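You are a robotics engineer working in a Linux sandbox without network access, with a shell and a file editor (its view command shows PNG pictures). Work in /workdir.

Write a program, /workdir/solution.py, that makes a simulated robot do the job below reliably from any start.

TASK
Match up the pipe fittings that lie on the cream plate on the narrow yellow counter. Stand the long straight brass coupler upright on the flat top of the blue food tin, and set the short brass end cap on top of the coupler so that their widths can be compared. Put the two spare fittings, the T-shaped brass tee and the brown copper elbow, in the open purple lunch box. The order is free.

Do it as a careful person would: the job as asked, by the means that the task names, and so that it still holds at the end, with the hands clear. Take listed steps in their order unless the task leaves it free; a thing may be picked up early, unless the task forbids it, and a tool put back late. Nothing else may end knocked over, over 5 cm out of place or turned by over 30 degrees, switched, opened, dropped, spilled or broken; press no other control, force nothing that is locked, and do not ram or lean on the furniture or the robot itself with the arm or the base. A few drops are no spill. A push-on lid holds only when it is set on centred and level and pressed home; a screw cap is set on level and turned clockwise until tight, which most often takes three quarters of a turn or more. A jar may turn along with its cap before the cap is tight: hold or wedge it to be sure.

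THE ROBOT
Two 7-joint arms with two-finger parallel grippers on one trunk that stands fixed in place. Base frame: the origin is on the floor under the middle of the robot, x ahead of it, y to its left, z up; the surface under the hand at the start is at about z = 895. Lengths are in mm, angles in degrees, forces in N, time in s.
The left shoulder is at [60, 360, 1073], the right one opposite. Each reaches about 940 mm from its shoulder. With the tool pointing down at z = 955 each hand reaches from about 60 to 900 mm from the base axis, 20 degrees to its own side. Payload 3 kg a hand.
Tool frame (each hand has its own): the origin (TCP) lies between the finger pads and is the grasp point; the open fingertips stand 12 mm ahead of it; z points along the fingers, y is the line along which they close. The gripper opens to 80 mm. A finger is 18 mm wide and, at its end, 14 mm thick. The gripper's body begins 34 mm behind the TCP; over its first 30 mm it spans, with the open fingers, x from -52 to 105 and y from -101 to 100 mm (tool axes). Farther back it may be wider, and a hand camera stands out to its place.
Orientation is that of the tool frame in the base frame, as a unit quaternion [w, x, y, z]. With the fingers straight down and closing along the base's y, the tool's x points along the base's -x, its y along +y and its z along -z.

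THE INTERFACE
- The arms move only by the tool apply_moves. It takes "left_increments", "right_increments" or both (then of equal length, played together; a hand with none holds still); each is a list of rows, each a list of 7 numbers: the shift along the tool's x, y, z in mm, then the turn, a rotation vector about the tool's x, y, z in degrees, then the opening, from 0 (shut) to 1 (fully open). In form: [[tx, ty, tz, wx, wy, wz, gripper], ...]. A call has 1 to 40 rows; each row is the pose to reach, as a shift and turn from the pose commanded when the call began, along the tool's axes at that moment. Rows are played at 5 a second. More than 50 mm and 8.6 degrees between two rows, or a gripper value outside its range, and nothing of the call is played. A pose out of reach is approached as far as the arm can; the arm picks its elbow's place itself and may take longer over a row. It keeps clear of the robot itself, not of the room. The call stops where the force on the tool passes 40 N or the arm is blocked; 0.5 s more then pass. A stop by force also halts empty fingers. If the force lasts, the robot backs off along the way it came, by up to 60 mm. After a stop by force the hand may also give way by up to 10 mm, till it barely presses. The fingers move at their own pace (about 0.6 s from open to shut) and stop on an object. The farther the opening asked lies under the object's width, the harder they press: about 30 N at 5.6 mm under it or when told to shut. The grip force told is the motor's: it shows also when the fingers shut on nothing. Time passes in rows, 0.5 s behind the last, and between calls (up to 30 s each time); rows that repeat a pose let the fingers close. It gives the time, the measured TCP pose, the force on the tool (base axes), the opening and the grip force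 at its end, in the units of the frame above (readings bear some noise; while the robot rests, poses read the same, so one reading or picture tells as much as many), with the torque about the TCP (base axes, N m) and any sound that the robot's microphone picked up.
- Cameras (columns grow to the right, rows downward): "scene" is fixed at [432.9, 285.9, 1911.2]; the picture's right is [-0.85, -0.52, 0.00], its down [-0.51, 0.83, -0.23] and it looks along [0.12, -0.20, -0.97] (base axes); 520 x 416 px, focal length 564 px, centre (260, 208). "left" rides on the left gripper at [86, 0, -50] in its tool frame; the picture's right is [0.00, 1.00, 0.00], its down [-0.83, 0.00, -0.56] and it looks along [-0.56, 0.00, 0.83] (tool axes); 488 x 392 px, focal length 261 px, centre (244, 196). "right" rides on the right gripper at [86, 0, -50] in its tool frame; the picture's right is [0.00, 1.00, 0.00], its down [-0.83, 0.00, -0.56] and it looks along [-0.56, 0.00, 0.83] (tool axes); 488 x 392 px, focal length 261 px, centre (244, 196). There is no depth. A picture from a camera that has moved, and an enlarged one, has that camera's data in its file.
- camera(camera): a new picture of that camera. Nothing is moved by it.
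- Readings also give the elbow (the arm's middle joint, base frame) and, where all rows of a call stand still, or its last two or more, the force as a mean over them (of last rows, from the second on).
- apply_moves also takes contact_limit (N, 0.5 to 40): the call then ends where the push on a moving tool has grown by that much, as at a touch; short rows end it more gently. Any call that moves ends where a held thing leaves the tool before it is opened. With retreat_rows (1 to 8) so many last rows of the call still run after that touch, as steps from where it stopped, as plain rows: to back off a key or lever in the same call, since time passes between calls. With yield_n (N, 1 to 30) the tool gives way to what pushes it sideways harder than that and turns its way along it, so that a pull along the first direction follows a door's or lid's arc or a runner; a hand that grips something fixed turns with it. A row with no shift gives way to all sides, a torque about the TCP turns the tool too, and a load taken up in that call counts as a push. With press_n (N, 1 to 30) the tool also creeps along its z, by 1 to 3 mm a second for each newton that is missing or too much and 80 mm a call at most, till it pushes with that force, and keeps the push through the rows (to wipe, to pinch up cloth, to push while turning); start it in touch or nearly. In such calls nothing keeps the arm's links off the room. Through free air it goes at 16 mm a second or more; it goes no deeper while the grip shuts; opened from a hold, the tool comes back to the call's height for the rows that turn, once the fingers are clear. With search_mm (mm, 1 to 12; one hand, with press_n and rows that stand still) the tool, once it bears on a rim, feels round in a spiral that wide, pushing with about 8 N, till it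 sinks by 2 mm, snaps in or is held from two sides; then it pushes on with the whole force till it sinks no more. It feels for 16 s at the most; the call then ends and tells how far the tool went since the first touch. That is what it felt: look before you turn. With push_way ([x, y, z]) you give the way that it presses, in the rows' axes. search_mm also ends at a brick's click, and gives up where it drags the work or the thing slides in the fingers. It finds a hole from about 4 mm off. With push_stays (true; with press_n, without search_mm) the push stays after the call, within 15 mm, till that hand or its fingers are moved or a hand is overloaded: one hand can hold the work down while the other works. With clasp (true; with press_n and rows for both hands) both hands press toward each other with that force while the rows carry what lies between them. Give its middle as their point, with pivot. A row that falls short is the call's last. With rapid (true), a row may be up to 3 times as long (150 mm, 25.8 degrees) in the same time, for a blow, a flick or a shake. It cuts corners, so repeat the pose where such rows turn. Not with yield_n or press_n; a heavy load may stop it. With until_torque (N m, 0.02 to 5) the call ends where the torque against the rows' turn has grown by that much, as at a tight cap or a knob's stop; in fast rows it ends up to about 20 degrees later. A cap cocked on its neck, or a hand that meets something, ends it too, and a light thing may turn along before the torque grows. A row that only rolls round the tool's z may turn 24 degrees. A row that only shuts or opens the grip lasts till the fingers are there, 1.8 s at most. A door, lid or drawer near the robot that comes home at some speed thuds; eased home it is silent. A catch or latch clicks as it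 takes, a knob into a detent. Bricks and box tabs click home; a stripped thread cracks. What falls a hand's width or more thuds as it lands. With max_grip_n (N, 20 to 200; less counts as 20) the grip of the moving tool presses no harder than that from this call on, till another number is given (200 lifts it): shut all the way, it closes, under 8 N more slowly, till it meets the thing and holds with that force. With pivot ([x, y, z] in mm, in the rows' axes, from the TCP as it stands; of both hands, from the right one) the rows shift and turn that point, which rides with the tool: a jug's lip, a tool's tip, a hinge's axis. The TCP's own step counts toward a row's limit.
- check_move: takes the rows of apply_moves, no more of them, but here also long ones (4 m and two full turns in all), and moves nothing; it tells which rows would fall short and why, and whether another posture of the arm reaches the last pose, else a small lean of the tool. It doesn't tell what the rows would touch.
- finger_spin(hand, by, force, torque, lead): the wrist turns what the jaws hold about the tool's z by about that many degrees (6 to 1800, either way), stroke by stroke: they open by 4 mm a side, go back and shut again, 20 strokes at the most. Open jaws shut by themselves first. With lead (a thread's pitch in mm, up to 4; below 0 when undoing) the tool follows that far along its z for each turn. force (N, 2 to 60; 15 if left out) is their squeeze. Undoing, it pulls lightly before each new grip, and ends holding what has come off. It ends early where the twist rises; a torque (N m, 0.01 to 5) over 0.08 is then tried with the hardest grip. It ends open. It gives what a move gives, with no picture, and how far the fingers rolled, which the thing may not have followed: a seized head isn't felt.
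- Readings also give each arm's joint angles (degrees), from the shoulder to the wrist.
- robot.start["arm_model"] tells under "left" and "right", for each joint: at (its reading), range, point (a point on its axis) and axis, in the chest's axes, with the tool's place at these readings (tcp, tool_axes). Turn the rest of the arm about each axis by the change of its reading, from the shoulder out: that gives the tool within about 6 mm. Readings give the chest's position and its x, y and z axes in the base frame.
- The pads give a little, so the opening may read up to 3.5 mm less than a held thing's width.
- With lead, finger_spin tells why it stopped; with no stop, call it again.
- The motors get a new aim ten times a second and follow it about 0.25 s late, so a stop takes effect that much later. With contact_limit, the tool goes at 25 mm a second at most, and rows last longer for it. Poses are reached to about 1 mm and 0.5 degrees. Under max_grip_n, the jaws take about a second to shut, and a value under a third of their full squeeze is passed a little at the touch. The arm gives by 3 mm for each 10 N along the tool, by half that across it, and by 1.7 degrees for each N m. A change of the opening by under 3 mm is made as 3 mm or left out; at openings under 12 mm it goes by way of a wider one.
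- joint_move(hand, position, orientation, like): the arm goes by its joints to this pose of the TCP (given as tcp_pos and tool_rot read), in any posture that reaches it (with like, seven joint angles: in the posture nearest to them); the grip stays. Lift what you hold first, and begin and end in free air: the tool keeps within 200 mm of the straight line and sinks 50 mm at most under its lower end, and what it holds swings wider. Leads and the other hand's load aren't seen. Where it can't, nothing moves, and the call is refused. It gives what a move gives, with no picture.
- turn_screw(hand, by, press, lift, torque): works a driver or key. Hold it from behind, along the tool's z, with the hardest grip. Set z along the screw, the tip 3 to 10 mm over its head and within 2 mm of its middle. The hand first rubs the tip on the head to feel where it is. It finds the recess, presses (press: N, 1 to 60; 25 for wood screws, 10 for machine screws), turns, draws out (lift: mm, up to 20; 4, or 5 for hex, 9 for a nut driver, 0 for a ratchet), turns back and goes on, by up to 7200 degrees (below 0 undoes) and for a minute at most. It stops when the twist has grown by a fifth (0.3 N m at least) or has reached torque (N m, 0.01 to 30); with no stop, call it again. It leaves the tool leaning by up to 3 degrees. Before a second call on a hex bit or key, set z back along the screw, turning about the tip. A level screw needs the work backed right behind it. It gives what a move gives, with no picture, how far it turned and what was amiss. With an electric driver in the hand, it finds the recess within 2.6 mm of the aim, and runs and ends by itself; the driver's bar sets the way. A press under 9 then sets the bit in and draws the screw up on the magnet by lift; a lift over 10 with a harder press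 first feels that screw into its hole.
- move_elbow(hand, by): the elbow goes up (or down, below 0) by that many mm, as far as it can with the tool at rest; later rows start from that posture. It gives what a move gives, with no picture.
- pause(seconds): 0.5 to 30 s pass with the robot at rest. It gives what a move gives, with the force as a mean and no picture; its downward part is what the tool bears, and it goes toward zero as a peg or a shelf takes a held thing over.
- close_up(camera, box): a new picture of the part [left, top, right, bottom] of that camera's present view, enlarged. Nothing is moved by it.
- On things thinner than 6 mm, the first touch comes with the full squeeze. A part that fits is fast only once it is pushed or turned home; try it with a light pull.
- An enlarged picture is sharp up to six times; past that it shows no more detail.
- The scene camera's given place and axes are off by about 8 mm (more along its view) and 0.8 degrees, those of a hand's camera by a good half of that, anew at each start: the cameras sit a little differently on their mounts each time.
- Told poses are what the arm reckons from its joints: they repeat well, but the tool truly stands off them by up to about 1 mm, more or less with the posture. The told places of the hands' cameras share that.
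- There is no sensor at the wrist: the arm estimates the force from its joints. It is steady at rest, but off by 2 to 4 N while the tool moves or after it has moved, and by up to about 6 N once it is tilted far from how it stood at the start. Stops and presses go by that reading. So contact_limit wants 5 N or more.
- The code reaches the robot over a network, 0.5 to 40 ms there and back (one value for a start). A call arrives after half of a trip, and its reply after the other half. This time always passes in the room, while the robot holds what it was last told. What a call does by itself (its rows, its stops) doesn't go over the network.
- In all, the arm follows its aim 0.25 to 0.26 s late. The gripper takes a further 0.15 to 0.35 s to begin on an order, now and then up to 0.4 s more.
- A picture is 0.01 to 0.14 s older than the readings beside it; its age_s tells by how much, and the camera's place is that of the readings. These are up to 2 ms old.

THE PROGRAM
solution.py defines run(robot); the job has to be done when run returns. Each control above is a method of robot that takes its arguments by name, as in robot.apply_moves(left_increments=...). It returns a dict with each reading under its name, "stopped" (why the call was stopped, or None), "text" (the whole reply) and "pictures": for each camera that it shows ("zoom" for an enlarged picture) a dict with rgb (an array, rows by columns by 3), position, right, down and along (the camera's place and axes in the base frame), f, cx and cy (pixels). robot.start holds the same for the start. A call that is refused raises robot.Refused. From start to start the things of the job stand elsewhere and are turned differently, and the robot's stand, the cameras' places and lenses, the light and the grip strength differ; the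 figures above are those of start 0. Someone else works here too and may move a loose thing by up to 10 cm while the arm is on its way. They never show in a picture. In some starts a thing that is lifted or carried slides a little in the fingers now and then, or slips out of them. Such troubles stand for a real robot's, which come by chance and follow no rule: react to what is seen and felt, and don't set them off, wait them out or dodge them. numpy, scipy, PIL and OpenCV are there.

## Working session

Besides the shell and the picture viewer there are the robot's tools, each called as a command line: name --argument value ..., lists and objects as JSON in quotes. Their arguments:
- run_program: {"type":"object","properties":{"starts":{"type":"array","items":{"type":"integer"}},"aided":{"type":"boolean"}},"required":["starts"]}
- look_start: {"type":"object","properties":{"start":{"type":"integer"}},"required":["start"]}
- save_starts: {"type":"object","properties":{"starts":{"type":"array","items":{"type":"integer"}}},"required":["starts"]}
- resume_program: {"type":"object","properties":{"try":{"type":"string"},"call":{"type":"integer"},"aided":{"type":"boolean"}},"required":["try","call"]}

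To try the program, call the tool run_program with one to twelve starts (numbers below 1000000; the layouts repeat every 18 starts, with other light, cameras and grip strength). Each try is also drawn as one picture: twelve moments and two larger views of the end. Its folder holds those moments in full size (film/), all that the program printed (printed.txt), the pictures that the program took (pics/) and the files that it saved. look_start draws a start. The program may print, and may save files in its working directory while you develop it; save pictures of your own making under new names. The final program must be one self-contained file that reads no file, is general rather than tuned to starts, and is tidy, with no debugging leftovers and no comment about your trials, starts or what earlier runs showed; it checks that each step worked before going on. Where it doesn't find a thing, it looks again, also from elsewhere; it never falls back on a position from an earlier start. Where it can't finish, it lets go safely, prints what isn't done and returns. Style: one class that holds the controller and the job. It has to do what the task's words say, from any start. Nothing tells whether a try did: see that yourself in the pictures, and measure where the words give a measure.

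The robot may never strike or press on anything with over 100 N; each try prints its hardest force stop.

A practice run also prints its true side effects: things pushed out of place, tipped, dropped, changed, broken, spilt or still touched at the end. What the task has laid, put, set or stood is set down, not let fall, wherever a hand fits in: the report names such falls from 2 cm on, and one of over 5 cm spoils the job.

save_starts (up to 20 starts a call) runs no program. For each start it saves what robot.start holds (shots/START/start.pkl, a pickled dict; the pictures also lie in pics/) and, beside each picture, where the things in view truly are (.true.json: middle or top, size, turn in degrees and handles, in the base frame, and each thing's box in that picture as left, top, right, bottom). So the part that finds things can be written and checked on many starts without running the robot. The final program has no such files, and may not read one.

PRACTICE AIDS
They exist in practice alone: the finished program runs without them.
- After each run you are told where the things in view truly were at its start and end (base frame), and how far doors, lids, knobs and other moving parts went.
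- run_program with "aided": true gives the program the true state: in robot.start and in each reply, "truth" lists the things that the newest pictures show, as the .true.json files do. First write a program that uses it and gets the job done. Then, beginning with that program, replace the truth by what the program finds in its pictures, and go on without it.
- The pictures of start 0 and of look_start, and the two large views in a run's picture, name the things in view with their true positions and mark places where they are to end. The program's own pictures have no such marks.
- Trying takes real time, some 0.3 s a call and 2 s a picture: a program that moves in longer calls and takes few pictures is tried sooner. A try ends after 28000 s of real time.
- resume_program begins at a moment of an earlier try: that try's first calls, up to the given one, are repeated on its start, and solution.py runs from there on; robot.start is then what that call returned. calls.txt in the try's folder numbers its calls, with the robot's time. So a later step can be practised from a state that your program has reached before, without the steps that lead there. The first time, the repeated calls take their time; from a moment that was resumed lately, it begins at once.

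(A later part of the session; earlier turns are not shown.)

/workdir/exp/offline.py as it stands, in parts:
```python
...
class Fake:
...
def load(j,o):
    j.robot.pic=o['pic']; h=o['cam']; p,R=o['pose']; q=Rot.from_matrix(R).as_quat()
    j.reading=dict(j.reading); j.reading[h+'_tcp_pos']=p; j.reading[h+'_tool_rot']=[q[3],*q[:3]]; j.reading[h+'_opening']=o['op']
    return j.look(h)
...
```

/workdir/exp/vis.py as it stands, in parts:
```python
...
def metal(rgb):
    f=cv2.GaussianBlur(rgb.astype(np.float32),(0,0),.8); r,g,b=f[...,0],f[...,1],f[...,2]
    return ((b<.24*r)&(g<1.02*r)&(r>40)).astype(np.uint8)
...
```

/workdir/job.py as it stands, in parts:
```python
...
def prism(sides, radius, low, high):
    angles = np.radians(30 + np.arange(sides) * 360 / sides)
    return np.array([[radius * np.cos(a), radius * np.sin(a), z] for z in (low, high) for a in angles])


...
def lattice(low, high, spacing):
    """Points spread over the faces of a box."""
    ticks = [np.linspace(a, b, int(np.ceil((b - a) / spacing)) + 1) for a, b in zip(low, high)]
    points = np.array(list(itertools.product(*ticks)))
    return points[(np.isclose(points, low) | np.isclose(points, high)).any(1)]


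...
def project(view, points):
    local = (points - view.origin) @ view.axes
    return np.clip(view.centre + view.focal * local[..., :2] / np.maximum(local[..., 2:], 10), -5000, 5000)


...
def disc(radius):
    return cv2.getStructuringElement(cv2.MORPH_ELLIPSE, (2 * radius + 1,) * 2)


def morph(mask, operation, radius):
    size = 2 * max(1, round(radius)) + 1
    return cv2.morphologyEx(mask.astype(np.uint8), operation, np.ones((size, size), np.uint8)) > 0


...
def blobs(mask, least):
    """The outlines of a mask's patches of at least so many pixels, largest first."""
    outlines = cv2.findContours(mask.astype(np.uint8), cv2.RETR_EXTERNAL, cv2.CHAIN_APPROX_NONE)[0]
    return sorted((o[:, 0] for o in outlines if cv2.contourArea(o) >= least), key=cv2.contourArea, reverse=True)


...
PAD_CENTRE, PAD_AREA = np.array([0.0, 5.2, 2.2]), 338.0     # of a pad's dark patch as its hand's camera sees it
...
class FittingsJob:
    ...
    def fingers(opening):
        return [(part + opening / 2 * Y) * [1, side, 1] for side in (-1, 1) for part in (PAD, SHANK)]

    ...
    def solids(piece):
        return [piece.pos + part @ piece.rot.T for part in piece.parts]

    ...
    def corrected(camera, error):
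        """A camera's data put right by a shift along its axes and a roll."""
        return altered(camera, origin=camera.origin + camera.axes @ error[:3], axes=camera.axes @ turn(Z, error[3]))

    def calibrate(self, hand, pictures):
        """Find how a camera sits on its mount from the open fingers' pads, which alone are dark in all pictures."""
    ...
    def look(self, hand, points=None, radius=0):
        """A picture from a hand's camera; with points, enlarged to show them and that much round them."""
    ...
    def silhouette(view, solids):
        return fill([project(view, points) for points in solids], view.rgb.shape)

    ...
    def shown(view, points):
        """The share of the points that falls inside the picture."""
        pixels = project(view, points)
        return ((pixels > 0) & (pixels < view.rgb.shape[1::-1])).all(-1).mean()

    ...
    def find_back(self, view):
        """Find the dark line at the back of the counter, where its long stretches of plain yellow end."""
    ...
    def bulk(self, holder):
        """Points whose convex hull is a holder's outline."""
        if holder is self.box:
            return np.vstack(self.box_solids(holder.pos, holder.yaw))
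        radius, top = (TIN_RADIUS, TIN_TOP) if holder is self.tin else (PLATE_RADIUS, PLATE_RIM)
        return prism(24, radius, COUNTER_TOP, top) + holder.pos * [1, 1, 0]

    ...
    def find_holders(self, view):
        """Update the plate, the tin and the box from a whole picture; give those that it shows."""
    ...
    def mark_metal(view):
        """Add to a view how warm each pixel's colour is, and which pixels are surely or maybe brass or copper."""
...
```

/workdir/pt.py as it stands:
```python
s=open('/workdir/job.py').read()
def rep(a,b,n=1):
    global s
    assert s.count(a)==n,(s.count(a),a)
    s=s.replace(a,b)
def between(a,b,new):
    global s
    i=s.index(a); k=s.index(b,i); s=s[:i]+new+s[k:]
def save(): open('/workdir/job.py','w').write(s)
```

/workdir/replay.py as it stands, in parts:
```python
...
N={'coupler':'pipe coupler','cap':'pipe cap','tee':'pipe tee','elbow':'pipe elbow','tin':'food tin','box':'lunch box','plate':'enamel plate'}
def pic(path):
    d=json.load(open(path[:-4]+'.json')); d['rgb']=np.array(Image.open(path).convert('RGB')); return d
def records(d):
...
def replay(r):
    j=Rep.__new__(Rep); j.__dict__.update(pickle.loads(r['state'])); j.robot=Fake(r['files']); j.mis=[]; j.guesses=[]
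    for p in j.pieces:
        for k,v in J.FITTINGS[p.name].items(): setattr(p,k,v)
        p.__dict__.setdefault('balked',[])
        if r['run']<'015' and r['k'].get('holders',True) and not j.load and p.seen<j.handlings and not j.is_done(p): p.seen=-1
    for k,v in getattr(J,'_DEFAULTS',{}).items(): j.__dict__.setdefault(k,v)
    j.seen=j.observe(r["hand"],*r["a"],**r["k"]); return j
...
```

View /workdir/pics/z.png

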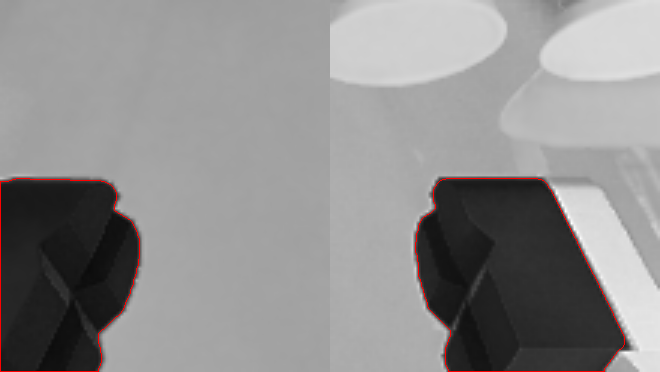

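```bash
cd /workdir && cat > p.py <<'EOF'
from pt import *
between('    def calibrate(self','''    @staticmethod
    def pixel_size''','''    def calibrate(self, hand, pictures):
        """Find how a camera sits on its mount from the open fingers' pads, which alone are dark in all pictures."""
        camera = self.cameras[hand]
        bright = np.max(pictures, axis=(0, 3)).astype(np.float32)
        pads = (PAD_CENTRE + self.reading[hand + "_opening"] / 2 * Y) * np.array([[1, -1, 1], [1, 1, 1]])
        pixels = project(camera, pads)
        for _ in range(4):
            pixels, areas = zip(*(self.dark_patch(bright, pixel) for pixel in pixels))
        error = least_squares(lambda e: (project(self.corrected(camera, e), pads) - pixels).ravel(), np.zeros(4)).x
        areas = np.array(areas) * self.pixel_size(self.corrected(camera, error), pads[0]) ** 2
        if abs(areas / PAD_AREA - 1).max() > 0.3 or abs(error[:3]).max() > 28 or abs(error[3]) > 2.5:
            return False
        camera.error = error
        return True

    @staticmethod
    def dark_patch(image, pixel):
        """The middle and the area of the largest dark patch round a pixel."""
        corner = np.maximum(pixel.astype(int) - [58, 62], 0)
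        part = cv2.resize(image[corner[1]:corner[1] + 124, corner[0]:corner[0] + 116], None, fx=3, fy=3)
        low, high = np.percentile(part, [6, 60])
        dark = morph(part < low + 0.42 * (high - low), cv2.MORPH_CLOSE, 2).astype(np.uint8)
        found = blobs(cv2.morphologyEx(dark, cv2.MORPH_OPEN, disc(10)), 1000)
        if not found:
            return pixel, 0
        moments = cv2.moments(found[0])
        return corner + (np.array([moments["m10"], moments["m01"]]) / moments["m00"] + 0.5) / 3, moments["m00"] / 9

''')
save()
EOF
python3 p.py; cat > exp/cal2.py <<'EOF'
import sys; sys.path.insert(0,'/workdir')
from replay import *
from job import *
F=J.FittingsJob
rows=[]
for d in sorted(glob.glob('/workdir/runs/0*')):
    if not os.path.exists(d+'/states.pkl'): continue
    st=pickle.loads(records(d)[0]['state'])
    for h in ('left','right'):
        j=F.__new__(F); j.__dict__.update(st); j.reading[h+'_opening']=80; old=j.cameras[h].error.copy()
        P=[pic(f)['rgb'] for f in sorted(glob.glob(f'{d}/pics/*_{h}.png'))[:3]]
        P=[P[0]]+[cv2.GaussianBlur(p.astype(np.float32),(0,0),0.8) for p in P[1:]]
        ok=j.calibrate(h,P); e=j.cameras[h].error; rows.append(e-old)
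        if not ok or abs(e-old).max()>0.3: print(d[-11:],h,ok,old,e)
print(np.median(rows,0).round(2).tolist())
EOF
python3 exp/cal2.py
```

```text
015_start53 right True [ 1.   1.  15.3 -0.5] [ 1.6  1.3 16.4 -0.3]
016_start56 left True [0. 0. 0. 0.] [ 6.3 -3.8 15.8  0.2]
[0.0, -0.0, -0.0, 0.0]
```

```bash
cd /workdir && cat > p1.py <<'EOF'
from replay import *
for run,h,e in (('016_start56','left',[6.3,-3.8,15.8,.2]),('015_start53','right',[1.6,1.3,16.4,-.3])):
  n=0
  for r in records('/workdir/runs/'+run):
    if r['hand']!=h: continue
    st=pickle.loads(r['state']); st['cameras'][h].error=np.array(e)
    if st['load']: continue
    for p in st['pieces']:
        T=r['truth'].get(N[p.name])
        if T and p.pos is not None: p.pos=np.array(T['centre'],float)
    r['state']=pickle.dumps(st); j=replay(r); n+=1
    print(r['call'],*[f"{t.name}{(t.pos-r['truth'][N[t.name]]['centre'])[:3 if t in j.pieces else 2]}" for t in j.seen],*j.mis[:3])
    if n>7: break
EOF
python3 p1.py
```

```text
105 plate[ 3.2 -0.7] elbow[ 2.8 -1.1  0.1] tee[ 2.4 -0.7 -0.2] tee0.06 elb0.03
111 tee[ 2.8 -0.1 -0.9] tee0.09
115 elbow[0. 0. 0.] tee[ 1.8  0.2 -0.5] tee0.06 elb0.01
124 tee[-0.  -2.4 -1. ] tee0.09
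128 tee[ 0.  -2.3 -0.7] tee0.07
131 tee[ 0.4 -2.2  0. ] tee0.16
141 tee[ 0.6  2.4 -1. ] tee0.14
146 tee[ 0.5  2.6 -1. ] tee0.13
14 plate[-1.2  5.5] elbow[ 2.1  1.6 -0.2] coupler[ 2.2  2.  -0.3] tee[ 2.2  1.3 -1.1] cap[ 2.3  1.2 -1.3] cou0.83 cou0.53 cou0.91
21 coupler[0.2 1.7 0.4] cou0.02
24 coupler[-0.3  1.4  0.3] cou0.03
43 tin[1.8 1.2] coupler[0.8 1.3 0.7] cou0.15
46 plate[2.7 1.8] tee[ 2.2  1.1 -1.1] cap[ 2.3  1.2 -1.4] elbow[ 2.4  2.3 -0.2] cap0.05 tee0.04 elb0.06
55 cap[ 0.6  0.1 -1.8] cap0.04
58 cap[ 0.4 -0.  -1.8] cap0.05
72 plate[0.6 0.5] elbow[ 2.2  1.5 -0.1] tee[ 2.5  1.1 -1.1] cap[ 1.9  1.2 -1. ] cap0.10 tee0.05 elb0.04
```

```bash
cd /workdir && ls shots | tr '\n' ' '; ls shots/0 shots/0/pics; ls exp; df -h /workdir | tail -1; du -sh runs shots
```

```text
0 1 10 11 12 13 14 15 16 17 2 3 4 5 6 7 8 9 shots/0:
pics
start.pkl

shots/0/pics:
000_left.json
000_left.png
000_left.true.json
000_right.json
000_right.png
000_right.true.json
000_scene.json
000_scene.png
000_scene.true.json
base.py
boxes.py
cal.py
cal2.py
calchk.py
cals.pkl
cnt.py
cnt2.py
col.py
col2.py
dbg1.py
dbg2.py
dbg3.py
fitall.py
fitcal.py
fitpad.py
fitpad2.py
fitshape.py
grid.py
job_old.py
job_v2.py
job_v3_nudge.py
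lying.py
offline.py
plan.py
plates.npy
plates.py
r0.txt
r1.txt
rail.py
runpics.py
tinbox.py
vis.py
/dev/vda        252G  3.9G   78G   5% /
2.5G	runs
47M	shots
```

save_starts --starts '[5000,5001,5002,5003,5004,5005,5006,5007,5008,5009,5010,5011,5012,5013,5014,5015,5016,5017,5018,5019]'

```text
shots/5000: start.pkl, pics/000_scene.true.json, pics/000_right.true.json, pics/000_left.true.json
shots/5001: start.pkl, pics/000_scene.true.json, pics/000_right.true.json, pics/000_left.true.json
shots/5002: start.pkl, pics/000_scene.true.json, pics/000_right.true.json, pics/000_left.true.json
shots/5003: start.pkl, pics/000_scene.true.json, pics/000_right.true.json, pics/000_left.true.json
shots/5004: start.pkl, pics/000_scene.true.json, pics/000_right.true.json, pics/000_left.true.json
shots/5005: start.pkl, pics/000_scene.true.json, pics/000_right.true.json, pics/000_left.true.json
shots/5006: start.pkl, pics/000_scene.true.json, pics/000_right.true.json, pics/000_left.true.json
shots/5007: start.pkl, pics/000_scene.true.json, pics/000_right.true.json, pics/000_left.true.json
shots/5008: start.pkl, pics/000_scene.true.json, pics/000_right.true.json, pics/000_left.true.json
shots/5009: start.pkl, pics/000_scene.true.json, pics/000_right.true.json, pics/000_left.true.json
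shots/5010: start.pkl, pics/000_scene.true.json, pics/000_right.true.json, pics/000_left.true.json
shots/5011: start.pkl, pics/000_scene.true.json, pics/000_right.true.json, pics/000_left.true.json
shots/5012: start.pkl, pics/000_scene.true.json, pics/000_right.true.json, pics/000_left.true.json
shots/5013: start.pkl, pics/000_scene.true.json, pics/000_right.true.json, pics/000_left.true.json
shots/5014: start.pkl, pics/000_scene.true.json, pics/000_right.true.json, pics/000_left.true.json
shots/5015: start.pkl, pics/000_scene.true.json, pics/000_right.true.json, pics/000_left.true.json
shots/5016: start.pkl, pics/000_scene.true.json, pics/000_right.true.json, pics/000_left.true.json
shots/5017: start.pkl, pics/000_scene.true.json, pics/000_right.true.json, pics/000_left.true.json
shots/5018: start.pkl, pics/000_scene.true.json, pics/000_right.true.json, pics/000_left.true.json
shots/5019: start.pkl, pics/000_scene.true.json, pics/000_right.true.json, pics/000_left.true.json
```

save_starts --starts '[5020,5021,5022,5023,5024,5025,5026,5027,5028,5029,5030,5031,5032,5033,5034,5035,5036,5037,5038,5039]'

```text
shots/5020: start.pkl, pics/000_scene.true.json, pics/000_right.true.json, pics/000_left.true.json
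shots/5021: start.pkl, pics/000_scene.true.json, pics/000_right.true.json, pics/000_left.true.json
shots/5022: start.pkl, pics/000_scene.true.json, pics/000_right.true.json, pics/000_left.true.json
shots/5023: start.pkl, pics/000_scene.true.json, pics/000_right.true.json, pics/000_left.true.json
shots/5024: start.pkl, pics/000_scene.true.json, pics/000_right.true.json, pics/000_left.true.json
shots/5025: start.pkl, pics/000_scene.true.json, pics/000_right.true.json, pics/000_left.true.json
shots/5026: start.pkl, pics/000_scene.true.json, pics/000_right.true.json, pics/000_left.true.json
shots/5027: start.pkl, pics/000_scene.true.json, pics/000_right.true.json, pics/000_left.true.json
shots/5028: start.pkl, pics/000_scene.true.json, pics/000_right.true.json, pics/000_left.true.json
shots/5029: start.pkl, pics/000_scene.true.json, pics/000_right.true.json, pics/000_left.true.json
shots/5030: start.pkl, pics/000_scene.true.json, pics/000_right.true.json, pics/000_left.true.json
shots/5031: start.pkl, pics/000_scene.true.json, pics/000_right.true.json, pics/000_left.true.json
shots/5032: start.pkl, pics/000_scene.true.json, pics/000_right.true.json, pics/000_left.true.json
shots/5033: start.pkl, pics/000_scene.true.json, pics/000_right.true.json, pics/000_left.true.json
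shots/5034: start.pkl, pics/000_scene.true.json, pics/000_right.true.json, pics/000_left.true.json
shots/5035: start.pkl, pics/000_scene.true.json, pics/000_right.true.json, pics/000_left.true.json
shots/5036: start.pkl, pics/000_scene.true.json, pics/000_right.true.json, pics/000_left.true.json
shots/5037: start.pkl, pics/000_scene.true.json, pics/000_right.true.json, pics/000_left.true.json
shots/5038: start.pkl, pics/000_scene.true.json, pics/000_right.true.json, pics/000_left.true.json
shots/5039: start.pkl, pics/000_scene.true.json, pics/000_right.true.json, pics/000_left.true.json
```

save_starts --starts '[5040,5041,5042,5043,5044,5045,5046,5047,5048,5049,5050,5051,5052,5053,5054,5055,5056,5057,5058,5059]'

```text
shots/5040: start.pkl, pics/000_scene.true.json, pics/000_right.true.json, pics/000_left.true.json
shots/5041: start.pkl, pics/000_scene.true.json, pics/000_right.true.json, pics/000_left.true.json
shots/5042: start.pkl, pics/000_scene.true.json, pics/000_right.true.json, pics/000_left.true.json
shots/5043: start.pkl, pics/000_scene.true.json, pics/000_right.true.json, pics/000_left.true.json
shots/5044: start.pkl, pics/000_scene.true.json, pics/000_right.true.json, pics/000_left.true.json
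shots/5045: start.pkl, pics/000_scene.true.json, pics/000_right.true.json, pics/000_left.true.json
shots/5046: start.pkl, pics/000_scene.true.json, pics/000_right.true.json, pics/000_left.true.json
shots/5047: start.pkl, pics/000_scene.true.json, pics/000_right.true.json, pics/000_left.true.json
shots/5048: start.pkl, pics/000_scene.true.json, pics/000_right.true.json, pics/000_left.true.json
shots/5049: start.pkl, pics/000_scene.true.json, pics/000_right.true.json, pics/000_left.true.json
shots/5050: start.pkl, pics/000_scene.true.json, pics/000_right.true.json, pics/000_left.true.json
shots/5051: start.pkl, pics/000_scene.true.json, pics/000_right.true.json, pics/000_left.true.json
shots/5052: start.pkl, pics/000_scene.true.json, pics/000_right.true.json, pics/000_left.true.json
shots/5053: start.pkl, pics/000_scene.true.json, pics/000_right.true.json, pics/000_left.true.json
shots/5054: start.pkl, pics/000_scene.true.json, pics/000_right.true.json, pics/000_left.true.json
shots/5055: start.pkl, pics/000_scene.true.json, pics/000_right.true.json, pics/000_left.true.json
shots/5056: start.pkl, pics/000_scene.true.json, pics/000_right.true.json, pics/000_left.true.json
shots/5057: start.pkl, pics/000_scene.true.json, pics/000_right.true.json, pics/000_left.true.json
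shots/5058: start.pkl, pics/000_scene.true.json, pics/000_right.true.json, pics/000_left.true.json
shots/5059: start.pkl, pics/000_scene.true.json, pics/000_right.true.json, pics/000_left.true.json
```

save_starts --starts '[5060,5061,5062,5063,5064,5065,5066,5067,5068,5069,5070,5071,5072,5073,5074,5075,5076,5077,5078,5079]'

```text
shots/5060: start.pkl, pics/000_scene.true.json, pics/000_right.true.json, pics/000_left.true.json
shots/5061: start.pkl, pics/000_scene.true.json, pics/000_right.true.json, pics/000_left.true.json
shots/5062: start.pkl, pics/000_scene.true.json, pics/000_right.true.json, pics/000_left.true.json
shots/5063: start.pkl, pics/000_scene.true.json, pics/000_right.true.json, pics/000_left.true.json
shots/5064: start.pkl, pics/000_scene.true.json, pics/000_right.true.json, pics/000_left.true.json
shots/5065: start.pkl, pics/000_scene.true.json, pics/000_right.true.json, pics/000_left.true.json
shots/5066: start.pkl, pics/000_scene.true.json, pics/000_right.true.json, pics/000_left.true.json
shots/5067: start.pkl, pics/000_scene.true.json, pics/000_right.true.json, pics/000_left.true.json
shots/5068: start.pkl, pics/000_scene.true.json, pics/000_right.true.json, pics/000_left.true.json
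shots/5069: start.pkl, pics/000_scene.true.json, pics/000_right.true.json, pics/000_left.true.json
shots/5070: start.pkl, pics/000_scene.true.json, pics/000_right.true.json, pics/000_left.true.json
shots/5071: start.pkl, pics/000_scene.true.json, pics/000_right.true.json, pics/000_left.true.json
shots/5072: start.pkl, pics/000_scene.true.json, pics/000_right.true.json, pics/000_left.true.json
shots/5073: start.pkl, pics/000_scene.true.json, pics/000_right.true.json, pics/000_left.true.json
shots/5074: start.pkl, pics/000_scene.true.json, pics/000_right.true.json, pics/000_left.true.json
shots/5075: start.pkl, pics/000_scene.true.json, pics/000_right.true.json, pics/000_left.true.json
shots/5076: start.pkl, pics/000_scene.true.json, pics/000_right.true.json, pics/000_left.true.json
shots/5077: start.pkl, pics/000_scene.true.json, pics/000_right.true.json, pics/000_left.true.json
shots/5078: start.pkl, pics/000_scene.true.json, pics/000_right.true.json, pics/000_left.true.json
shots/5079: start.pkl, pics/000_scene.true.json, pics/000_right.true.json, pics/000_left.true.json
```

save_starts --starts '[5080,5081,5082,5083,5084,5085,5086,5087,5088,5089,5090,5091,5092,5093,5094,5095,5096,5097,5098,5099]'

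```text
shots/5080: start.pkl, pics/000_scene.true.json, pics/000_right.true.json, pics/000_left.true.json
shots/5081: start.pkl, pics/000_scene.true.json, pics/000_right.true.json, pics/000_left.true.json
shots/5082: start.pkl, pics/000_scene.true.json, pics/000_right.true.json, pics/000_left.true.json
shots/5083: start.pkl, pics/000_scene.true.json, pics/000_right.true.json, pics/000_left.true.json
shots/5084: start.pkl, pics/000_scene.true.json, pics/000_right.true.json, pics/000_left.true.json
shots/5085: start.pkl, pics/000_scene.true.json, pics/000_right.true.json, pics/000_left.true.json
shots/5086: start.pkl, pics/000_scene.true.json, pics/000_right.true.json, pics/000_left.true.json
shots/5087: start.pkl, pics/000_scene.true.json, pics/000_right.true.json, pics/000_left.true.json
shots/5088: start.pkl, pics/000_scene.true.json, pics/000_right.true.json, pics/000_left.true.json
shots/5089: start.pkl, pics/000_scene.true.json, pics/000_right.true.json, pics/000_left.true.json
shots/5090: start.pkl, pics/000_scene.true.json, pics/000_right.true.json, pics/000_left.true.json
shots/5091: start.pkl, pics/000_scene.true.json, pics/000_right.true.json, pics/000_left.true.json
shots/5092: start.pkl, pics/000_scene.true.json, pics/000_right.true.json, pics/000_left.true.json
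shots/5093: start.pkl, pics/000_scene.true.json, pics/000_right.true.json, pics/000_left.true.json
shots/5094: start.pkl, pics/000_scene.true.json, pics/000_right.true.json, pics/000_left.true.json
shots/5095: start.pkl, pics/000_scene.true.json, pics/000_right.true.json, pics/000_left.true.json
shots/5096: start.pkl, pics/000_scene.true.json, pics/000_right.true.json, pics/000_left.true.json
shots/5097: start.pkl, pics/000_scene.true.json, pics/000_right.true.json, pics/000_left.true.json
shots/5098: start.pkl, pics/000_scene.true.json, pics/000_right.true.json, pics/000_left.true.json
shots/5099: start.pkl, pics/000_scene.true.json, pics/000_right.true.json, pics/000_left.true.json
```

save_starts --starts '[5100,5101,5102,5103,5104,5105,5106,5107,5108,5109,5110,5111,5112,5113,5114,5115,5116,5117,5118,5119]'

```text
shots/5100: start.pkl, pics/000_scene.true.json, pics/000_right.true.json, pics/000_left.true.json
shots/5101: start.pkl, pics/000_scene.true.json, pics/000_right.true.json, pics/000_left.true.json
shots/5102: start.pkl, pics/000_scene.true.json, pics/000_right.true.json, pics/000_left.true.json
shots/5103: start.pkl, pics/000_scene.true.json, pics/000_right.true.json, pics/000_left.true.json
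shots/5104: start.pkl, pics/000_scene.true.json, pics/000_right.true.json, pics/000_left.true.json
shots/5105: start.pkl, pics/000_scene.true.json, pics/000_right.true.json, pics/000_left.true.json
shots/5106: start.pkl, pics/000_scene.true.json, pics/000_right.true.json, pics/000_left.true.json
shots/5107: start.pkl, pics/000_scene.true.json, pics/000_right.true.json, pics/000_left.true.json
shots/5108: start.pkl, pics/000_scene.true.json, pics/000_right.true.json, pics/000_left.true.json
shots/5109: start.pkl, pics/000_scene.true.json, pics/000_right.true.json, pics/000_left.true.json
shots/5110: start.pkl, pics/000_scene.true.json, pics/000_right.true.json, pics/000_left.true.json
shots/5111: start.pkl, pics/000_scene.true.json, pics/000_right.true.json, pics/000_left.true.json
shots/5112: start.pkl, pics/000_scene.true.json, pics/000_right.true.json, pics/000_left.true.json
shots/5113: start.pkl, pics/000_scene.true.json, pics/000_right.true.json, pics/000_left.true.json
shots/5114: start.pkl, pics/000_scene.true.json, pics/000_right.true.json, pics/000_left.true.json
shots/5115: start.pkl, pics/000_scene.true.json, pics/000_right.true.json, pics/000_left.true.json
shots/5116: start.pkl, pics/000_scene.true.json, pics/000_right.true.json, pics/000_left.true.json
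shots/5117: start.pkl, pics/000_scene.true.json, pics/000_right.true.json, pics/000_left.true.json
shots/5118: start.pkl, pics/000_scene.true.json, pics/000_right.true.json, pics/000_left.true.json
shots/5119: start.pkl, pics/000_scene.true.json, pics/000_right.true.json, pics/000_left.true.json
```

save_starts --starts '[5120,5121,5122,5123,5124,5125,5126,5127,5128,5129,5130,5131,5132,5133,5134,5135,5136,5137,5138,5139]'

```text
shots/5120: start.pkl, pics/000_scene.true.json, pics/000_right.true.json, pics/000_left.true.json
shots/5121: start.pkl, pics/000_scene.true.json, pics/000_right.true.json, pics/000_left.true.json
shots/5122: start.pkl, pics/000_scene.true.json, pics/000_right.true.json, pics/000_left.true.json
shots/5123: start.pkl, pics/000_scene.true.json, pics/000_right.true.json, pics/000_left.true.json
shots/5124: start.pkl, pics/000_scene.true.json, pics/000_right.true.json, pics/000_left.true.json
shots/5125: start.pkl, pics/000_scene.true.json, pics/000_right.true.json, pics/000_left.true.json
shots/5126: start.pkl, pics/000_scene.true.json, pics/000_right.true.json, pics/000_left.true.json
shots/5127: start.pkl, pics/000_scene.true.json, pics/000_right.true.json, pics/000_left.true.json
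shots/5128: start.pkl, pics/000_scene.true.json, pics/000_right.true.json, pics/000_left.true.json
shots/5129: start.pkl, pics/000_scene.true.json, pics/000_right.true.json, pics/000_left.true.json
shots/5130: start.pkl, pics/000_scene.true.json, pics/000_right.true.json, pics/000_left.true.json
shots/5131: start.pkl, pics/000_scene.true.json, pics/000_right.true.json, pics/000_left.true.json
shots/5132: start.pkl, pics/000_scene.true.json, pics/000_right.true.json, pics/000_left.true.json
shots/5133: start.pkl, pics/000_scene.true.json, pics/000_right.true.json, pics/000_left.true.json
shots/5134: start.pkl, pics/000_scene.true.json, pics/000_right.true.json, pics/000_left.true.json
shots/5135: start.pkl, pics/000_scene.true.json, pics/000_right.true.json, pics/000_left.true.json
shots/5136: start.pkl, pics/000_scene.true.json, pics/000_right.true.json, pics/000_left.true.json
shots/5137: start.pkl, pics/000_scene.true.json, pics/000_right.true.json, pics/000_left.true.json
shots/5138: start.pkl, pics/000_scene.true.json, pics/000_right.true.json, pics/000_left.true.json
shots/5139: start.pkl, pics/000_scene.true.json, pics/000_right.true.json, pics/000_left.true.json
```

```bash
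cd /workdir && cat exp/offline.py; cut -c1-700 shots/5000/pics/000_left.true.json | head -40 | tr -d '\n ' | cut -c1-900
```

```text
import sys,pickle,time,numpy as np,cv2
sys.path.insert(0,'/workdir')
import job as J
from scipy.spatial.transform import Rotation as Rot
np.set_printoptions(suppress=True,precision=1,linewidth=200)
N={'coupler':'pipe coupler','cap':'pipe cap','tee':'pipe tee','elbow':'pipe elbow','tin':'food tin','box':'lunch box','plate':'enamel plate'}
class Fake:
    class Refused(Exception): pass
    def __init__(s,start): s.start=start
    def camera(s,camera): return {'pictures':{camera:s.pic}}
    def close_up(s,camera,box): return {'pictures':{'zoom':s.pic}}
    def check_move(s,**k): return {'text':'ok'}
def load(j,o):
    j.robot.pic=o['pic']; h=o['cam']; p,R=o['pose']; q=Rot.from_matrix(R).as_quat()
    j.reading=dict(j.reading); j.reading[h+'_tcp_pos']=p; j.reading[h+'_tool_rot']=[q[3],*q[:3]]; j.reading[h+'_opening']=o['op']
    return j.look(h)
def err(t,T):
    c=np.array(T[N[t.name]]['centre']); e=t.pos-c
    if t.name in('tin','plate'): return np.r_[e[:2],0]
    if t.name=='box': return np.r_[e[:2],(t.yaw-T[N[t.name]]['yaw']+90)%180-90]
    per=60 if t.name in('cap','coupler') else 360
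    yaw=np.degrees(np.arctan2(t.rot[1,0],t.rot[0,0]))
    return np.r_[e,(yaw-T[N[t.name]]['yaw']+per/2)%per-per/2,np.degrees(np.arccos(np.clip(t.rot[2,2],-1,1)))-T[N[t.name]]['tilt']]
if __name__=='__main__':
  S={}; tm={}; miss={}
  for s in map(int,sys.argv[1:]):
    out=pickle.load(open(f'/workdir/runs/006_start{s}/out.pkl','rb')); j=J.FittingsJob(Fake(pickle.load(open(f'/workdir/shots/{s}/start.pkl','rb'))))
    cal=set(); mis=[]
    m0=j.fit
    def mf(*a,**k):
        r=m0(*a,**k); mis.append((a[1].name,round(float(r.misfit),2))); return r
    j.fit=mf
    for k,o in enumerate(out[:-1]):
        T=o['truth']; h=o['cam']; tag=o['tag']; mis.clear()
        if tag in('fl','fr'): continue
        v=load(j,o)
        if h not in cal:
            if j.calibrate(h): cal.add(h)
            else: print(s,'nocal')
            v=load(j,o)
        held=o['held'] if tag!='left' else None
        if held and not j.load:
            pc=[p for p in j.pieces if N[p.name]==held][0]; p,R=o['pose']
            if pc.pos is None or np.linalg.norm(pc.pos-T[held]['centre'])>6: pc.pos=np.array(T[held]['centre']); pc.rot=J.turn(J.Z,T[held]['yaw'])
            j.load=J.Record(hand=h,piece=pc,pos=(pc.pos-p)@R,rot=R.T@pc.rot); hs=j.possible_holds()
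            if not hs: print(s,k,'no holds',o['op'])
            else: j.load.pos,j.load.rot=hs[0]
        if j.load and not held:
            pc=j.load.piece; j.load=None; pc.pos=pc.pos*0+np.array(T[N[pc.name]]['centre'])+[1.5,-1,1]
        if j.load: j.follow_load()
        t0=time.time()
        if tag in('survey','overfull'):
            seen=j.find_holders(v); j.back=T['enamel plate']['centre'][0]+106
        else:
            j.mark_metal(v); seen=[]
            if j.load:
                j.find_load(v); e=err(j.load.piece,T); b=min(m for n,m in mis); S.setdefault((j.load.piece.name,'held '+tag),[]).append(np.r_[e,min(b,9)*100])
                mis.clear()
            seen=j.find_pieces(v)
            for p in j.pieces:
                if p not in seen and p.pos is not None and not(j.load and j.load.piece is p) and j.shown(v,np.vstack(j.solids(p)))>.9: miss.setdefault((p.name,tag),[]).append(f'{s}:{[m for n,m in mis if n==p.name][:1]}')
        tm.setdefault(tag,[]).append(time.time()-t0)
        for t in seen:
            e=err(t,T); m=[m for n,m in mis if n==t.name]
            S.setdefault((t.name,tag),[]).append(np.r_[e,min(m)*100] if m else e)
            if np.abs(e[:3]).max()>5: print(s,k,tag,t.name,'ERR',e,m[:4])
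  for k in sorted(S):
    a=np.array(S[k]); print(k,len(a),'mean',a.mean(0),'max',np.abs(a).max(0))
  for k in miss: print('missed',k,*miss[k])
  print({k:round(float(np.mean(v)),2) for k,v in tm.items()})
{"time_s":0.0,"things":[{"name":"pipecoupler","centre":[665.0,-10.0,921.0],"size":[24.0,28.0,42.0],"yaw":0.0,"tilt":0,"foot_top_z":[900.0,942.0],"box":[61,106,94,131]},{"name":"foodtin","centre":[627.0,-331.0,945.0],"size":[66.0,66.0,100.0],"yaw":-37.0,"tilt":0,"foot_top_z":[895.0,995.0]},{"name":"pipecap","centre":[585.0,-10.0,909.0],"size":[28.0,32.0,18.0],"yaw":2.0,"tilt":0,"foot_top_z":[900.0,918.0],"box":[46,44,76,69]},{"name":"pipetee","centre":[598.0,-78.0,911.0],"size":[48.0,41.0,22.0],"yaw":0.0,"tilt":0,"foot_top_z":[900.0,922.0],"box":[0,46,33,86]},{"name":"lunchbox","centre":[586.0,236.0
```

```bash
cd /workdir && cat > exp/tails.py <<'EOF'
import sys; sys.path.insert(0,'/workdir/exp')
from offline import *
import json,glob,multiprocessing as mp
def case(d):
    st=pickle.load(open(d+'/start.pkl','rb')); out=[]
    for h in ('left','right'):
        j=J.FittingsJob(Fake(st)); j.robot.pic=st['pictures'][h]; T={t['name']:t for t in json.load(open(f'{d}/pics/000_{h}.true.json'))['things']}
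        ok=j.calibrate(h,[st['pictures'][h]['rgb']]); v=j.look(h); o=dict(d=d.split('/')[-1]+h[0],cal=ok,err=j.cameras[h].error,focal=v.focal)
        j.find_holders(v); j.find_back(v); j.mark_metal(v); R,G,B=np.moveaxis(v.rgb,-1,0)
        for t in j.holders:
            if N[t.name] in T:
                c=np.array(T[N[t.name]]['centre']); p=t.pos; t.pos=c; y=t.yaw; t.yaw=T[N[t.name]]['yaw']; b=j.bulk(t)
                sil=j.silhouette(v,[b]); vis=j.shown(v,b)*(1-v.fingers[sil].mean() if sil.any() else 0)
                if vis>0.95: o[t.name]=np.inf if p is None else np.linalg.norm((p-c)[:2])
                if vis>0.95 and t.name=='plate':
                    m=j.silhouette(v,[J.prism(24,95,912,913)+c*[1,1,0]]); o['white']=np.array([np.median(R[m]),100*np.median(G[m]/R[m]),100*np.median(B[m]/R[m])])
                    o['back']=j.back-c[0]-106
        for p in j.pieces:
            if N[p.name] in T and 'box' in T[N[p.name]]:
                p.pos=np.array(T[N[p.name]]['centre']); p.rot=np.eye(3); m=j.silhouette(v,j.solids(p))
                if j.shown(v,np.vstack(j.solids(p)))==1 and not v.fingers[m].any():
                    own=m&(v.warmth>0.3)
                    if own.sum()>30:
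                        lit=own&(R>=np.median(R[own])); o[p.name]=np.array([100*np.median(G[lit]/R[lit]),100*np.median(B[lit]/R[lit]),100*np.median(v.warmth[lit]),np.median(R[lit]),100*v.metal[m].mean()])
        out.append(o)
    return out
if __name__=='__main__':
    cv2.setNumThreads(1)
    with mp.Pool(2) as P: O=[o for x in P.map(case,sorted(glob.glob('/workdir/shots/*'))) for o in x]
    print(len(O),'nocal',[o['d'] for o in O if not o['cal']])
    for k in ('err','focal','white','back','plate','tin','box','coupler','cap','tee','elbow'):
        L=[o for o in O if k in o]; a=np.array([np.atleast_1d(o[k]) for o in L],float); f=np.isfinite(a).all(1)
        print(k,len(a),'fail',[o['d'] for o,x in zip(L,f) if not x][:14]); L=[o for o,x in zip(L,f) if x]; a=a[f]
        for c in range(a.shape[1]): print('    ',np.percentile(a[:,c],[0,2,50,98,100]),L[a[:,c].argmin()]['d'],L[a[:,c].argmax()]['d'])
EOF
python3 exp/tails.py
```

```text
316 nocal ['5l', '5r', '5004l', '5005l', '5012l', '5021l', '5023r', '5024r', '5027r', '5032l', '5042l', '5044l', '5049l', '5050l', '5061l', '5062l', '5063l', '5068r', '5071l', '5071r', '5081r', '5083l', '5091l', '5101r', '5103l', '5114l', '5121l', '5130l', '5134l']
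err 316 fail []
     [-7.7 -5.2  0.   5.9  9. ] 5050r 5088l
     [-7.9 -5.4  0.   7.   8.8] 5130r 5077l
     [-14.3 -11.3   0.   11.7  17. ] 5137l 5021r
     [-1.6 -0.7  0.1  2.   2.4] 5015l 5008l
focal 316 fail []
     [261.2 261.2 261.2 261.2 261.2] 0l 0l
white 178 fail []
     [102.3 105.8 138.1 189.5 204.1] 6l 5081r
     [ 84.6  88.4  94.2 101.4 106.3] 5026r 5083r
     [62.  63.2 73.1 84.1 90.6] 5123r 5083r
back 178 fail []
     [-10.   -7.5   0.    8.   16. ] 5076l 5114l
plate 178 fail ['5015l', '5043r', '5044r', '5052l', '5055l', '5093l', '5114l']
     [ 0.6  0.8  3.7 10.9 13.2] 5065r 5076l
tin 158 fail ['13r', '17r', '5000r', '5012r', '5017r', '5055r', '5089r', '5099r', '5108r', '5120r']
     [ 0.2  0.3  2.   6.3 10.9] 5030r 5r
box 157 fail []
     [ 0.3  0.6  2.8  9.7 18.7] 5049l 5114l
coupler 296 fail []
     [59.7 66.  72.4 77.4 80.5] 5089r 5083r
     [ 2.   2.4  4.3  8.  12.9] 5024l 5125l
     [57.6 59.  62.8 67.3 68.2] 5007r 5106r
     [ 75.   84.3 105.3 137.  147. ] 5007r 5101r
     [36.3 46.2 68.7 80.5 82.3] 5128r 5018r
cap 296 fail []
     [60.5 68.8 74.3 78.9 81.5] 5089r 5083r
     [ 3.2  5.7 11.1 17.7 23.1] 5044r 5064l
     [46.1 48.5 53.9 61.5 64.5] 5073l 5031r
     [ 67.1  76.4  94.1 127.2 136.2] 5007r 5034r
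     [ 0.   0.  44.2 63.5 80.1] 15l 5089r
tee 283 fail []
     [60.  67.3 73.9 79.  82.3] 5089r 5083r
     [ 2.9  3.6  7.4 19.5 23.6] 5007r 5078r
     [47.3 50.7 60.4 65.4 68.4] 5078r 5089r
     [ 76.9  88.4 110.1 148.  159. ] 5007r 5043r
     [ 0.  30.9 65.8 84.6 91.5] 5043r 5089r
elbow 304 fail []
     [42.  47.8 53.4 61.3 66.1] 5100r 5079r
     [ 2.   3.9 14.9 30.9 34. ] 5100r 5114r
     [38.3 41.9 55.  64.7 67.7] 5128r 5100r
     [ 85.5  92.3 118.8 156.7 177.6] 6l 5043r
     [ 0.   0.   0.  79.  88.4] 0l 6r
```

```bash
cd /workdir && cat > exp/wb.py <<'EOF'
import sys; sys.path.insert(0,'/workdir/exp')
from offline import *
import json,glob,multiprocessing as mp
def ratio(v,m):
    c=v.rgb[m]; return np.log(np.median(c[:,1:]/(c[:,:1]+.1),0)+1e-3) if len(c)>30 else np.full(2,np.nan)
def case(d):
    st=pickle.load(open(d+'/start.pkl','rb')); out=[]
    T={}
    for h in ('left','right','scene'): T|={t['name']:t for t in json.load(open(f'{d}/pics/000_{h}.true.json'))['things']}
    if 'enamel plate' not in T: T['enamel plate']={'centre':np.array(T['pipe coupler']['centre'])-[41,40,0]}
    for h in ('left','right'):
        j=J.FittingsJob(Fake(st)); j.robot.pic=st['pictures'][h]
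        j.calibrate(h,[st['pictures'][h]['rgb']]); v=j.look(h); j.mark_metal(v); R,G,B=np.moveaxis(v.rgb,-1,0); c=np.array(T['enamel plate']['centre']); o={}
        o['plate']=ratio(v,j.silhouette(v,[J.prism(24,95,912,913)+c*[1,1,0]])&~v.fingers)
        H,W=R.shape; m=np.zeros((H,W),bool); m[330:,170:320]=1; o['door']=ratio(v,m)
        o['all']=ratio(v,R>60)
        m=np.zeros((H,W),bool); m[375:]=1; o['finger']=ratio(v,m&v.fingers&(R>90))
        o['counter']=ratio(v,j.silhouette(v,[J.lattice([c[0]-90,-300,895],[c[0]+90,300,896],600)])&~j.silhouette(v,[J.prism(24,125,895,916)+c*[1,1,0]])&(G>B))
        for p in j.pieces:
            p.pos=np.array(T[N[p.name]]['centre']); p.rot=np.eye(3); m=j.silhouette(v,j.solids(p)); own=m&(v.warmth>0.3)
            o[p.name]=ratio(v,own&(v.warmth>=np.percentile(v.warmth[own],60))) if own.sum()>80 else np.full(2,np.nan)
        out.append((d.split('/')[-1]+h[0],o))
    return out
if __name__=='__main__':
    cv2.setNumThreads(1)
    with mp.Pool(2) as P: O=[o for x in P.map(case,sorted(glob.glob('/workdir/shots/*'))) for o in x]
    np.set_printoptions(precision=3)
    A={k:np.array([o[k] for _,o in O]) for k in O[0][1]}
    for k in ('plate','door','all','finger','counter'): print(k,np.exp(np.nanmedian(A[k],0)),np.nanstd(A[k],0),np.isnan(A[k][:,0]).sum())
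    for p in ('coupler','elbow'):
        print(p,np.exp(np.nanpercentile(A[p][:,0],[0,1,50,99,100])),np.nanstd(A[p][:,0]))
        for k in ('plate','door','all','finger','counter'):
            r=A[p][:,0]-A[k][:,0]+np.nanmedian(A[k][:,0]); f=np.isfinite(r); print('   ',k,np.exp(np.nanpercentile(r,[0,1,50,99,100])),np.nanstd(r).round(3),np.polyfit(A[k][f,0],A[p][f,0],1)[0].round(2))
    for n,o in O:
        if n in('5089r','5083r','5079r','5100r'): print(n,{k:np.exp(x).round(2).tolist() for k,x in o.items()})
EOF
python3 exp/wb.py; python3 - <<'EOF'
import cv2,numpy as np
ims=[cv2.imread(f'/workdir/shots/{s[:-1]}/pics/000_{"left" if s[-1]=="l" else "right"}.png') for s in '5089r 5083r 5079r 5012r 5015l 5044r'.split()]
cv2.imwrite('/workdir/pics/z.png',np.vstack([np.hstack(ims[:3]),np.hstack(ims[3:])]))
EOF
```

```text
plate [0.945 0.737] [0.036 0.073] 0
door [0.941 0.77 ] [0.035 0.067] 0
all [0.939 0.759] [0.037 0.073] 0
finger [0.976 0.854] [0.044 0.095] 0
counter [0.888 0.612] [0.036 0.076] 0
coupler [0.589 0.644 0.719 0.774 0.804] 0.03571088189135229
    plate [0.695 0.707 0.72  0.732 0.738] 0.007 0.97
    door [0.704 0.705 0.718 0.748 0.759] 0.01 0.96
    all [0.701 0.702 0.718 0.745 0.748] 0.012 0.92
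    finger [0.676 0.683 0.72  0.75  0.754] 0.022 0.71
    counter [0.702 0.705 0.719 0.748 0.754] 0.012 0.95
elbow [0.409 0.44  0.497 0.546 0.571] 0.040912195405591094
    plate [0.463 0.475 0.497 0.529 0.536] 0.021 0.98
    door [0.462 0.475 0.496 0.531 0.538] 0.021 0.98
    all [0.458 0.473 0.497 0.528 0.536] 0.022 0.93
    finger [0.436 0.466 0.497 0.527 0.541] 0.028 0.73
    counter [0.471 0.477 0.497 0.533 0.537] 0.021 0.99
5079r {'plate': [0.9599999785423279, 0.7699999809265137], 'door': [0.949999988079071, 0.7599999904632568], 'all': [0.9599999785423279, 0.7599999904632568], 'finger': [0.9700000286102295, 0.8299999833106995], 'counter': [0.8999999761581421, 0.6100000143051147], 'coupler': [0.7400000095367432, 0.05000000074505806], 'cap': [0.7400000095367432, 0.07000000029802322], 'tee': [0.7400000095367432, 0.03999999910593033], 'elbow': [0.5400000214576721, 0.10000000149011612]}
5083r {'plate': [1.059999942779541, 0.9100000262260437], 'door': [1.0499999523162842, 0.8899999856948853], 'all': [1.0499999523162842, 0.8899999856948853], 'finger': [1.149999976158142, 1.2300000190734863], 'counter': [1.0, 0.7400000095367432], 'coupler': [0.800000011920929, 0.029999999329447746], 'cap': [0.8100000023841858, 0.029999999329447746], 'tee': [0.8100000023841858, 0.03999999910593033], 'elbow': [0.550000011920929, 0.05000000074505806]}
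5089r {'plate': [0.7599999904632568, 0.47999998927116394], 'door': [0.7699999809265137, 0.5299999713897705], 'all': [0.7699999809265137, 0.5099999904632568], 'finger': [0.7799999713897705, 0.5600000023841858], 'counter': [0.7300000190734863, 0.4300000071525574], 'coupler': [0.5899999737739563, 0.019999999552965164], 'cap': [0.5899999737739563, 0.019999999552965164], 'tee': [0.5899999737739563, 0.019999999552965164], 'elbow': [0.4099999964237213, 0.019999999552965164]}
5100r {'plate': [0.7900000214576721, 0.550000011920929], 'door': [0.7900000214576721, 0.5799999833106995], 'all': [0.7699999809265137, 0.5099999904632568], 'finger': [0.8299999833106995, 0.6600000262260437], 'counter': [0.7599999904632568, 0.49000000953674316], 'coupler': [0.6100000143051147, 0.019999999552965164], 'cap': [0.6200000047683716, 0.03999999910593033], 'tee': [0.6299999952316284, 0.03999999910593033], 'elbow': [0.41999998688697815, 0.009999999776482582]}
```

View /workdir/pics/z.png

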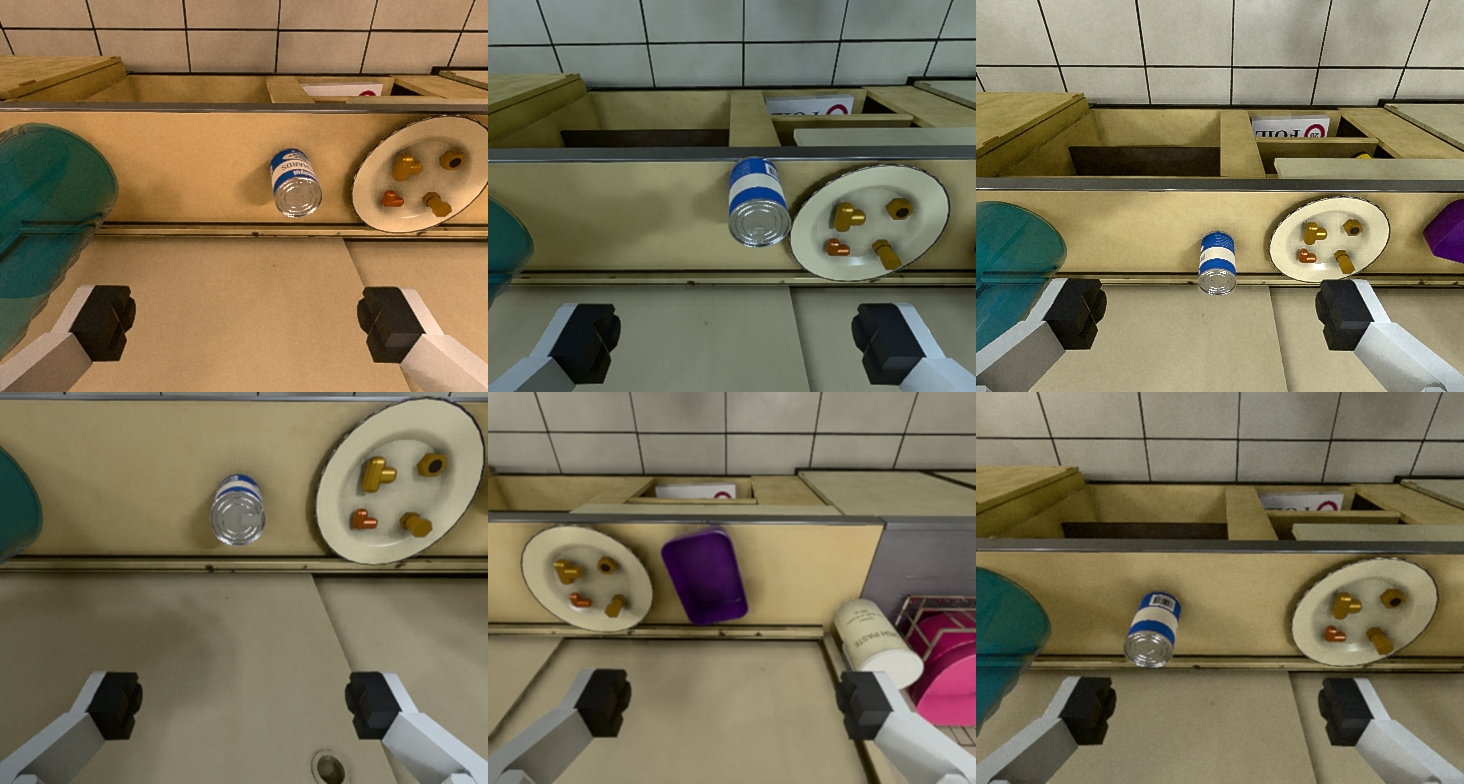

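```bash
cd /workdir && cat > p1.py <<'EOF'
from replay import *
A={'left':[],'right':[]}
for d in sorted(glob.glob('/workdir/runs/01[2-9]*')):
    for h in A:
        P=np.array([pic(f)['rgb'] for f in sorted(glob.glob(f'{d}/pics/*_{h}.png'))[:3]],float)
        def r(p): c=p[p.min(-1)>40]; return np.median(c[:,1:]/c[:,:1],0)
        A[h].append([*r(P),*(r(P)/r(P[0])),*(r(P[2])/r(P[0]))])
np.set_printoptions(precision=3)
for h in A: print(h,np.median(A[h],0),np.std(A[h],0))
EOF
python3 p1.py
```

```text
left [0.945 0.765 0.999 0.995 1.    0.998] [0.025 0.041 0.006 0.015 0.007 0.019]
right [0.937 0.741 1.    1.004 0.999 1.005] [0.028 0.043 0.004 0.019 0.006 0.025]
```

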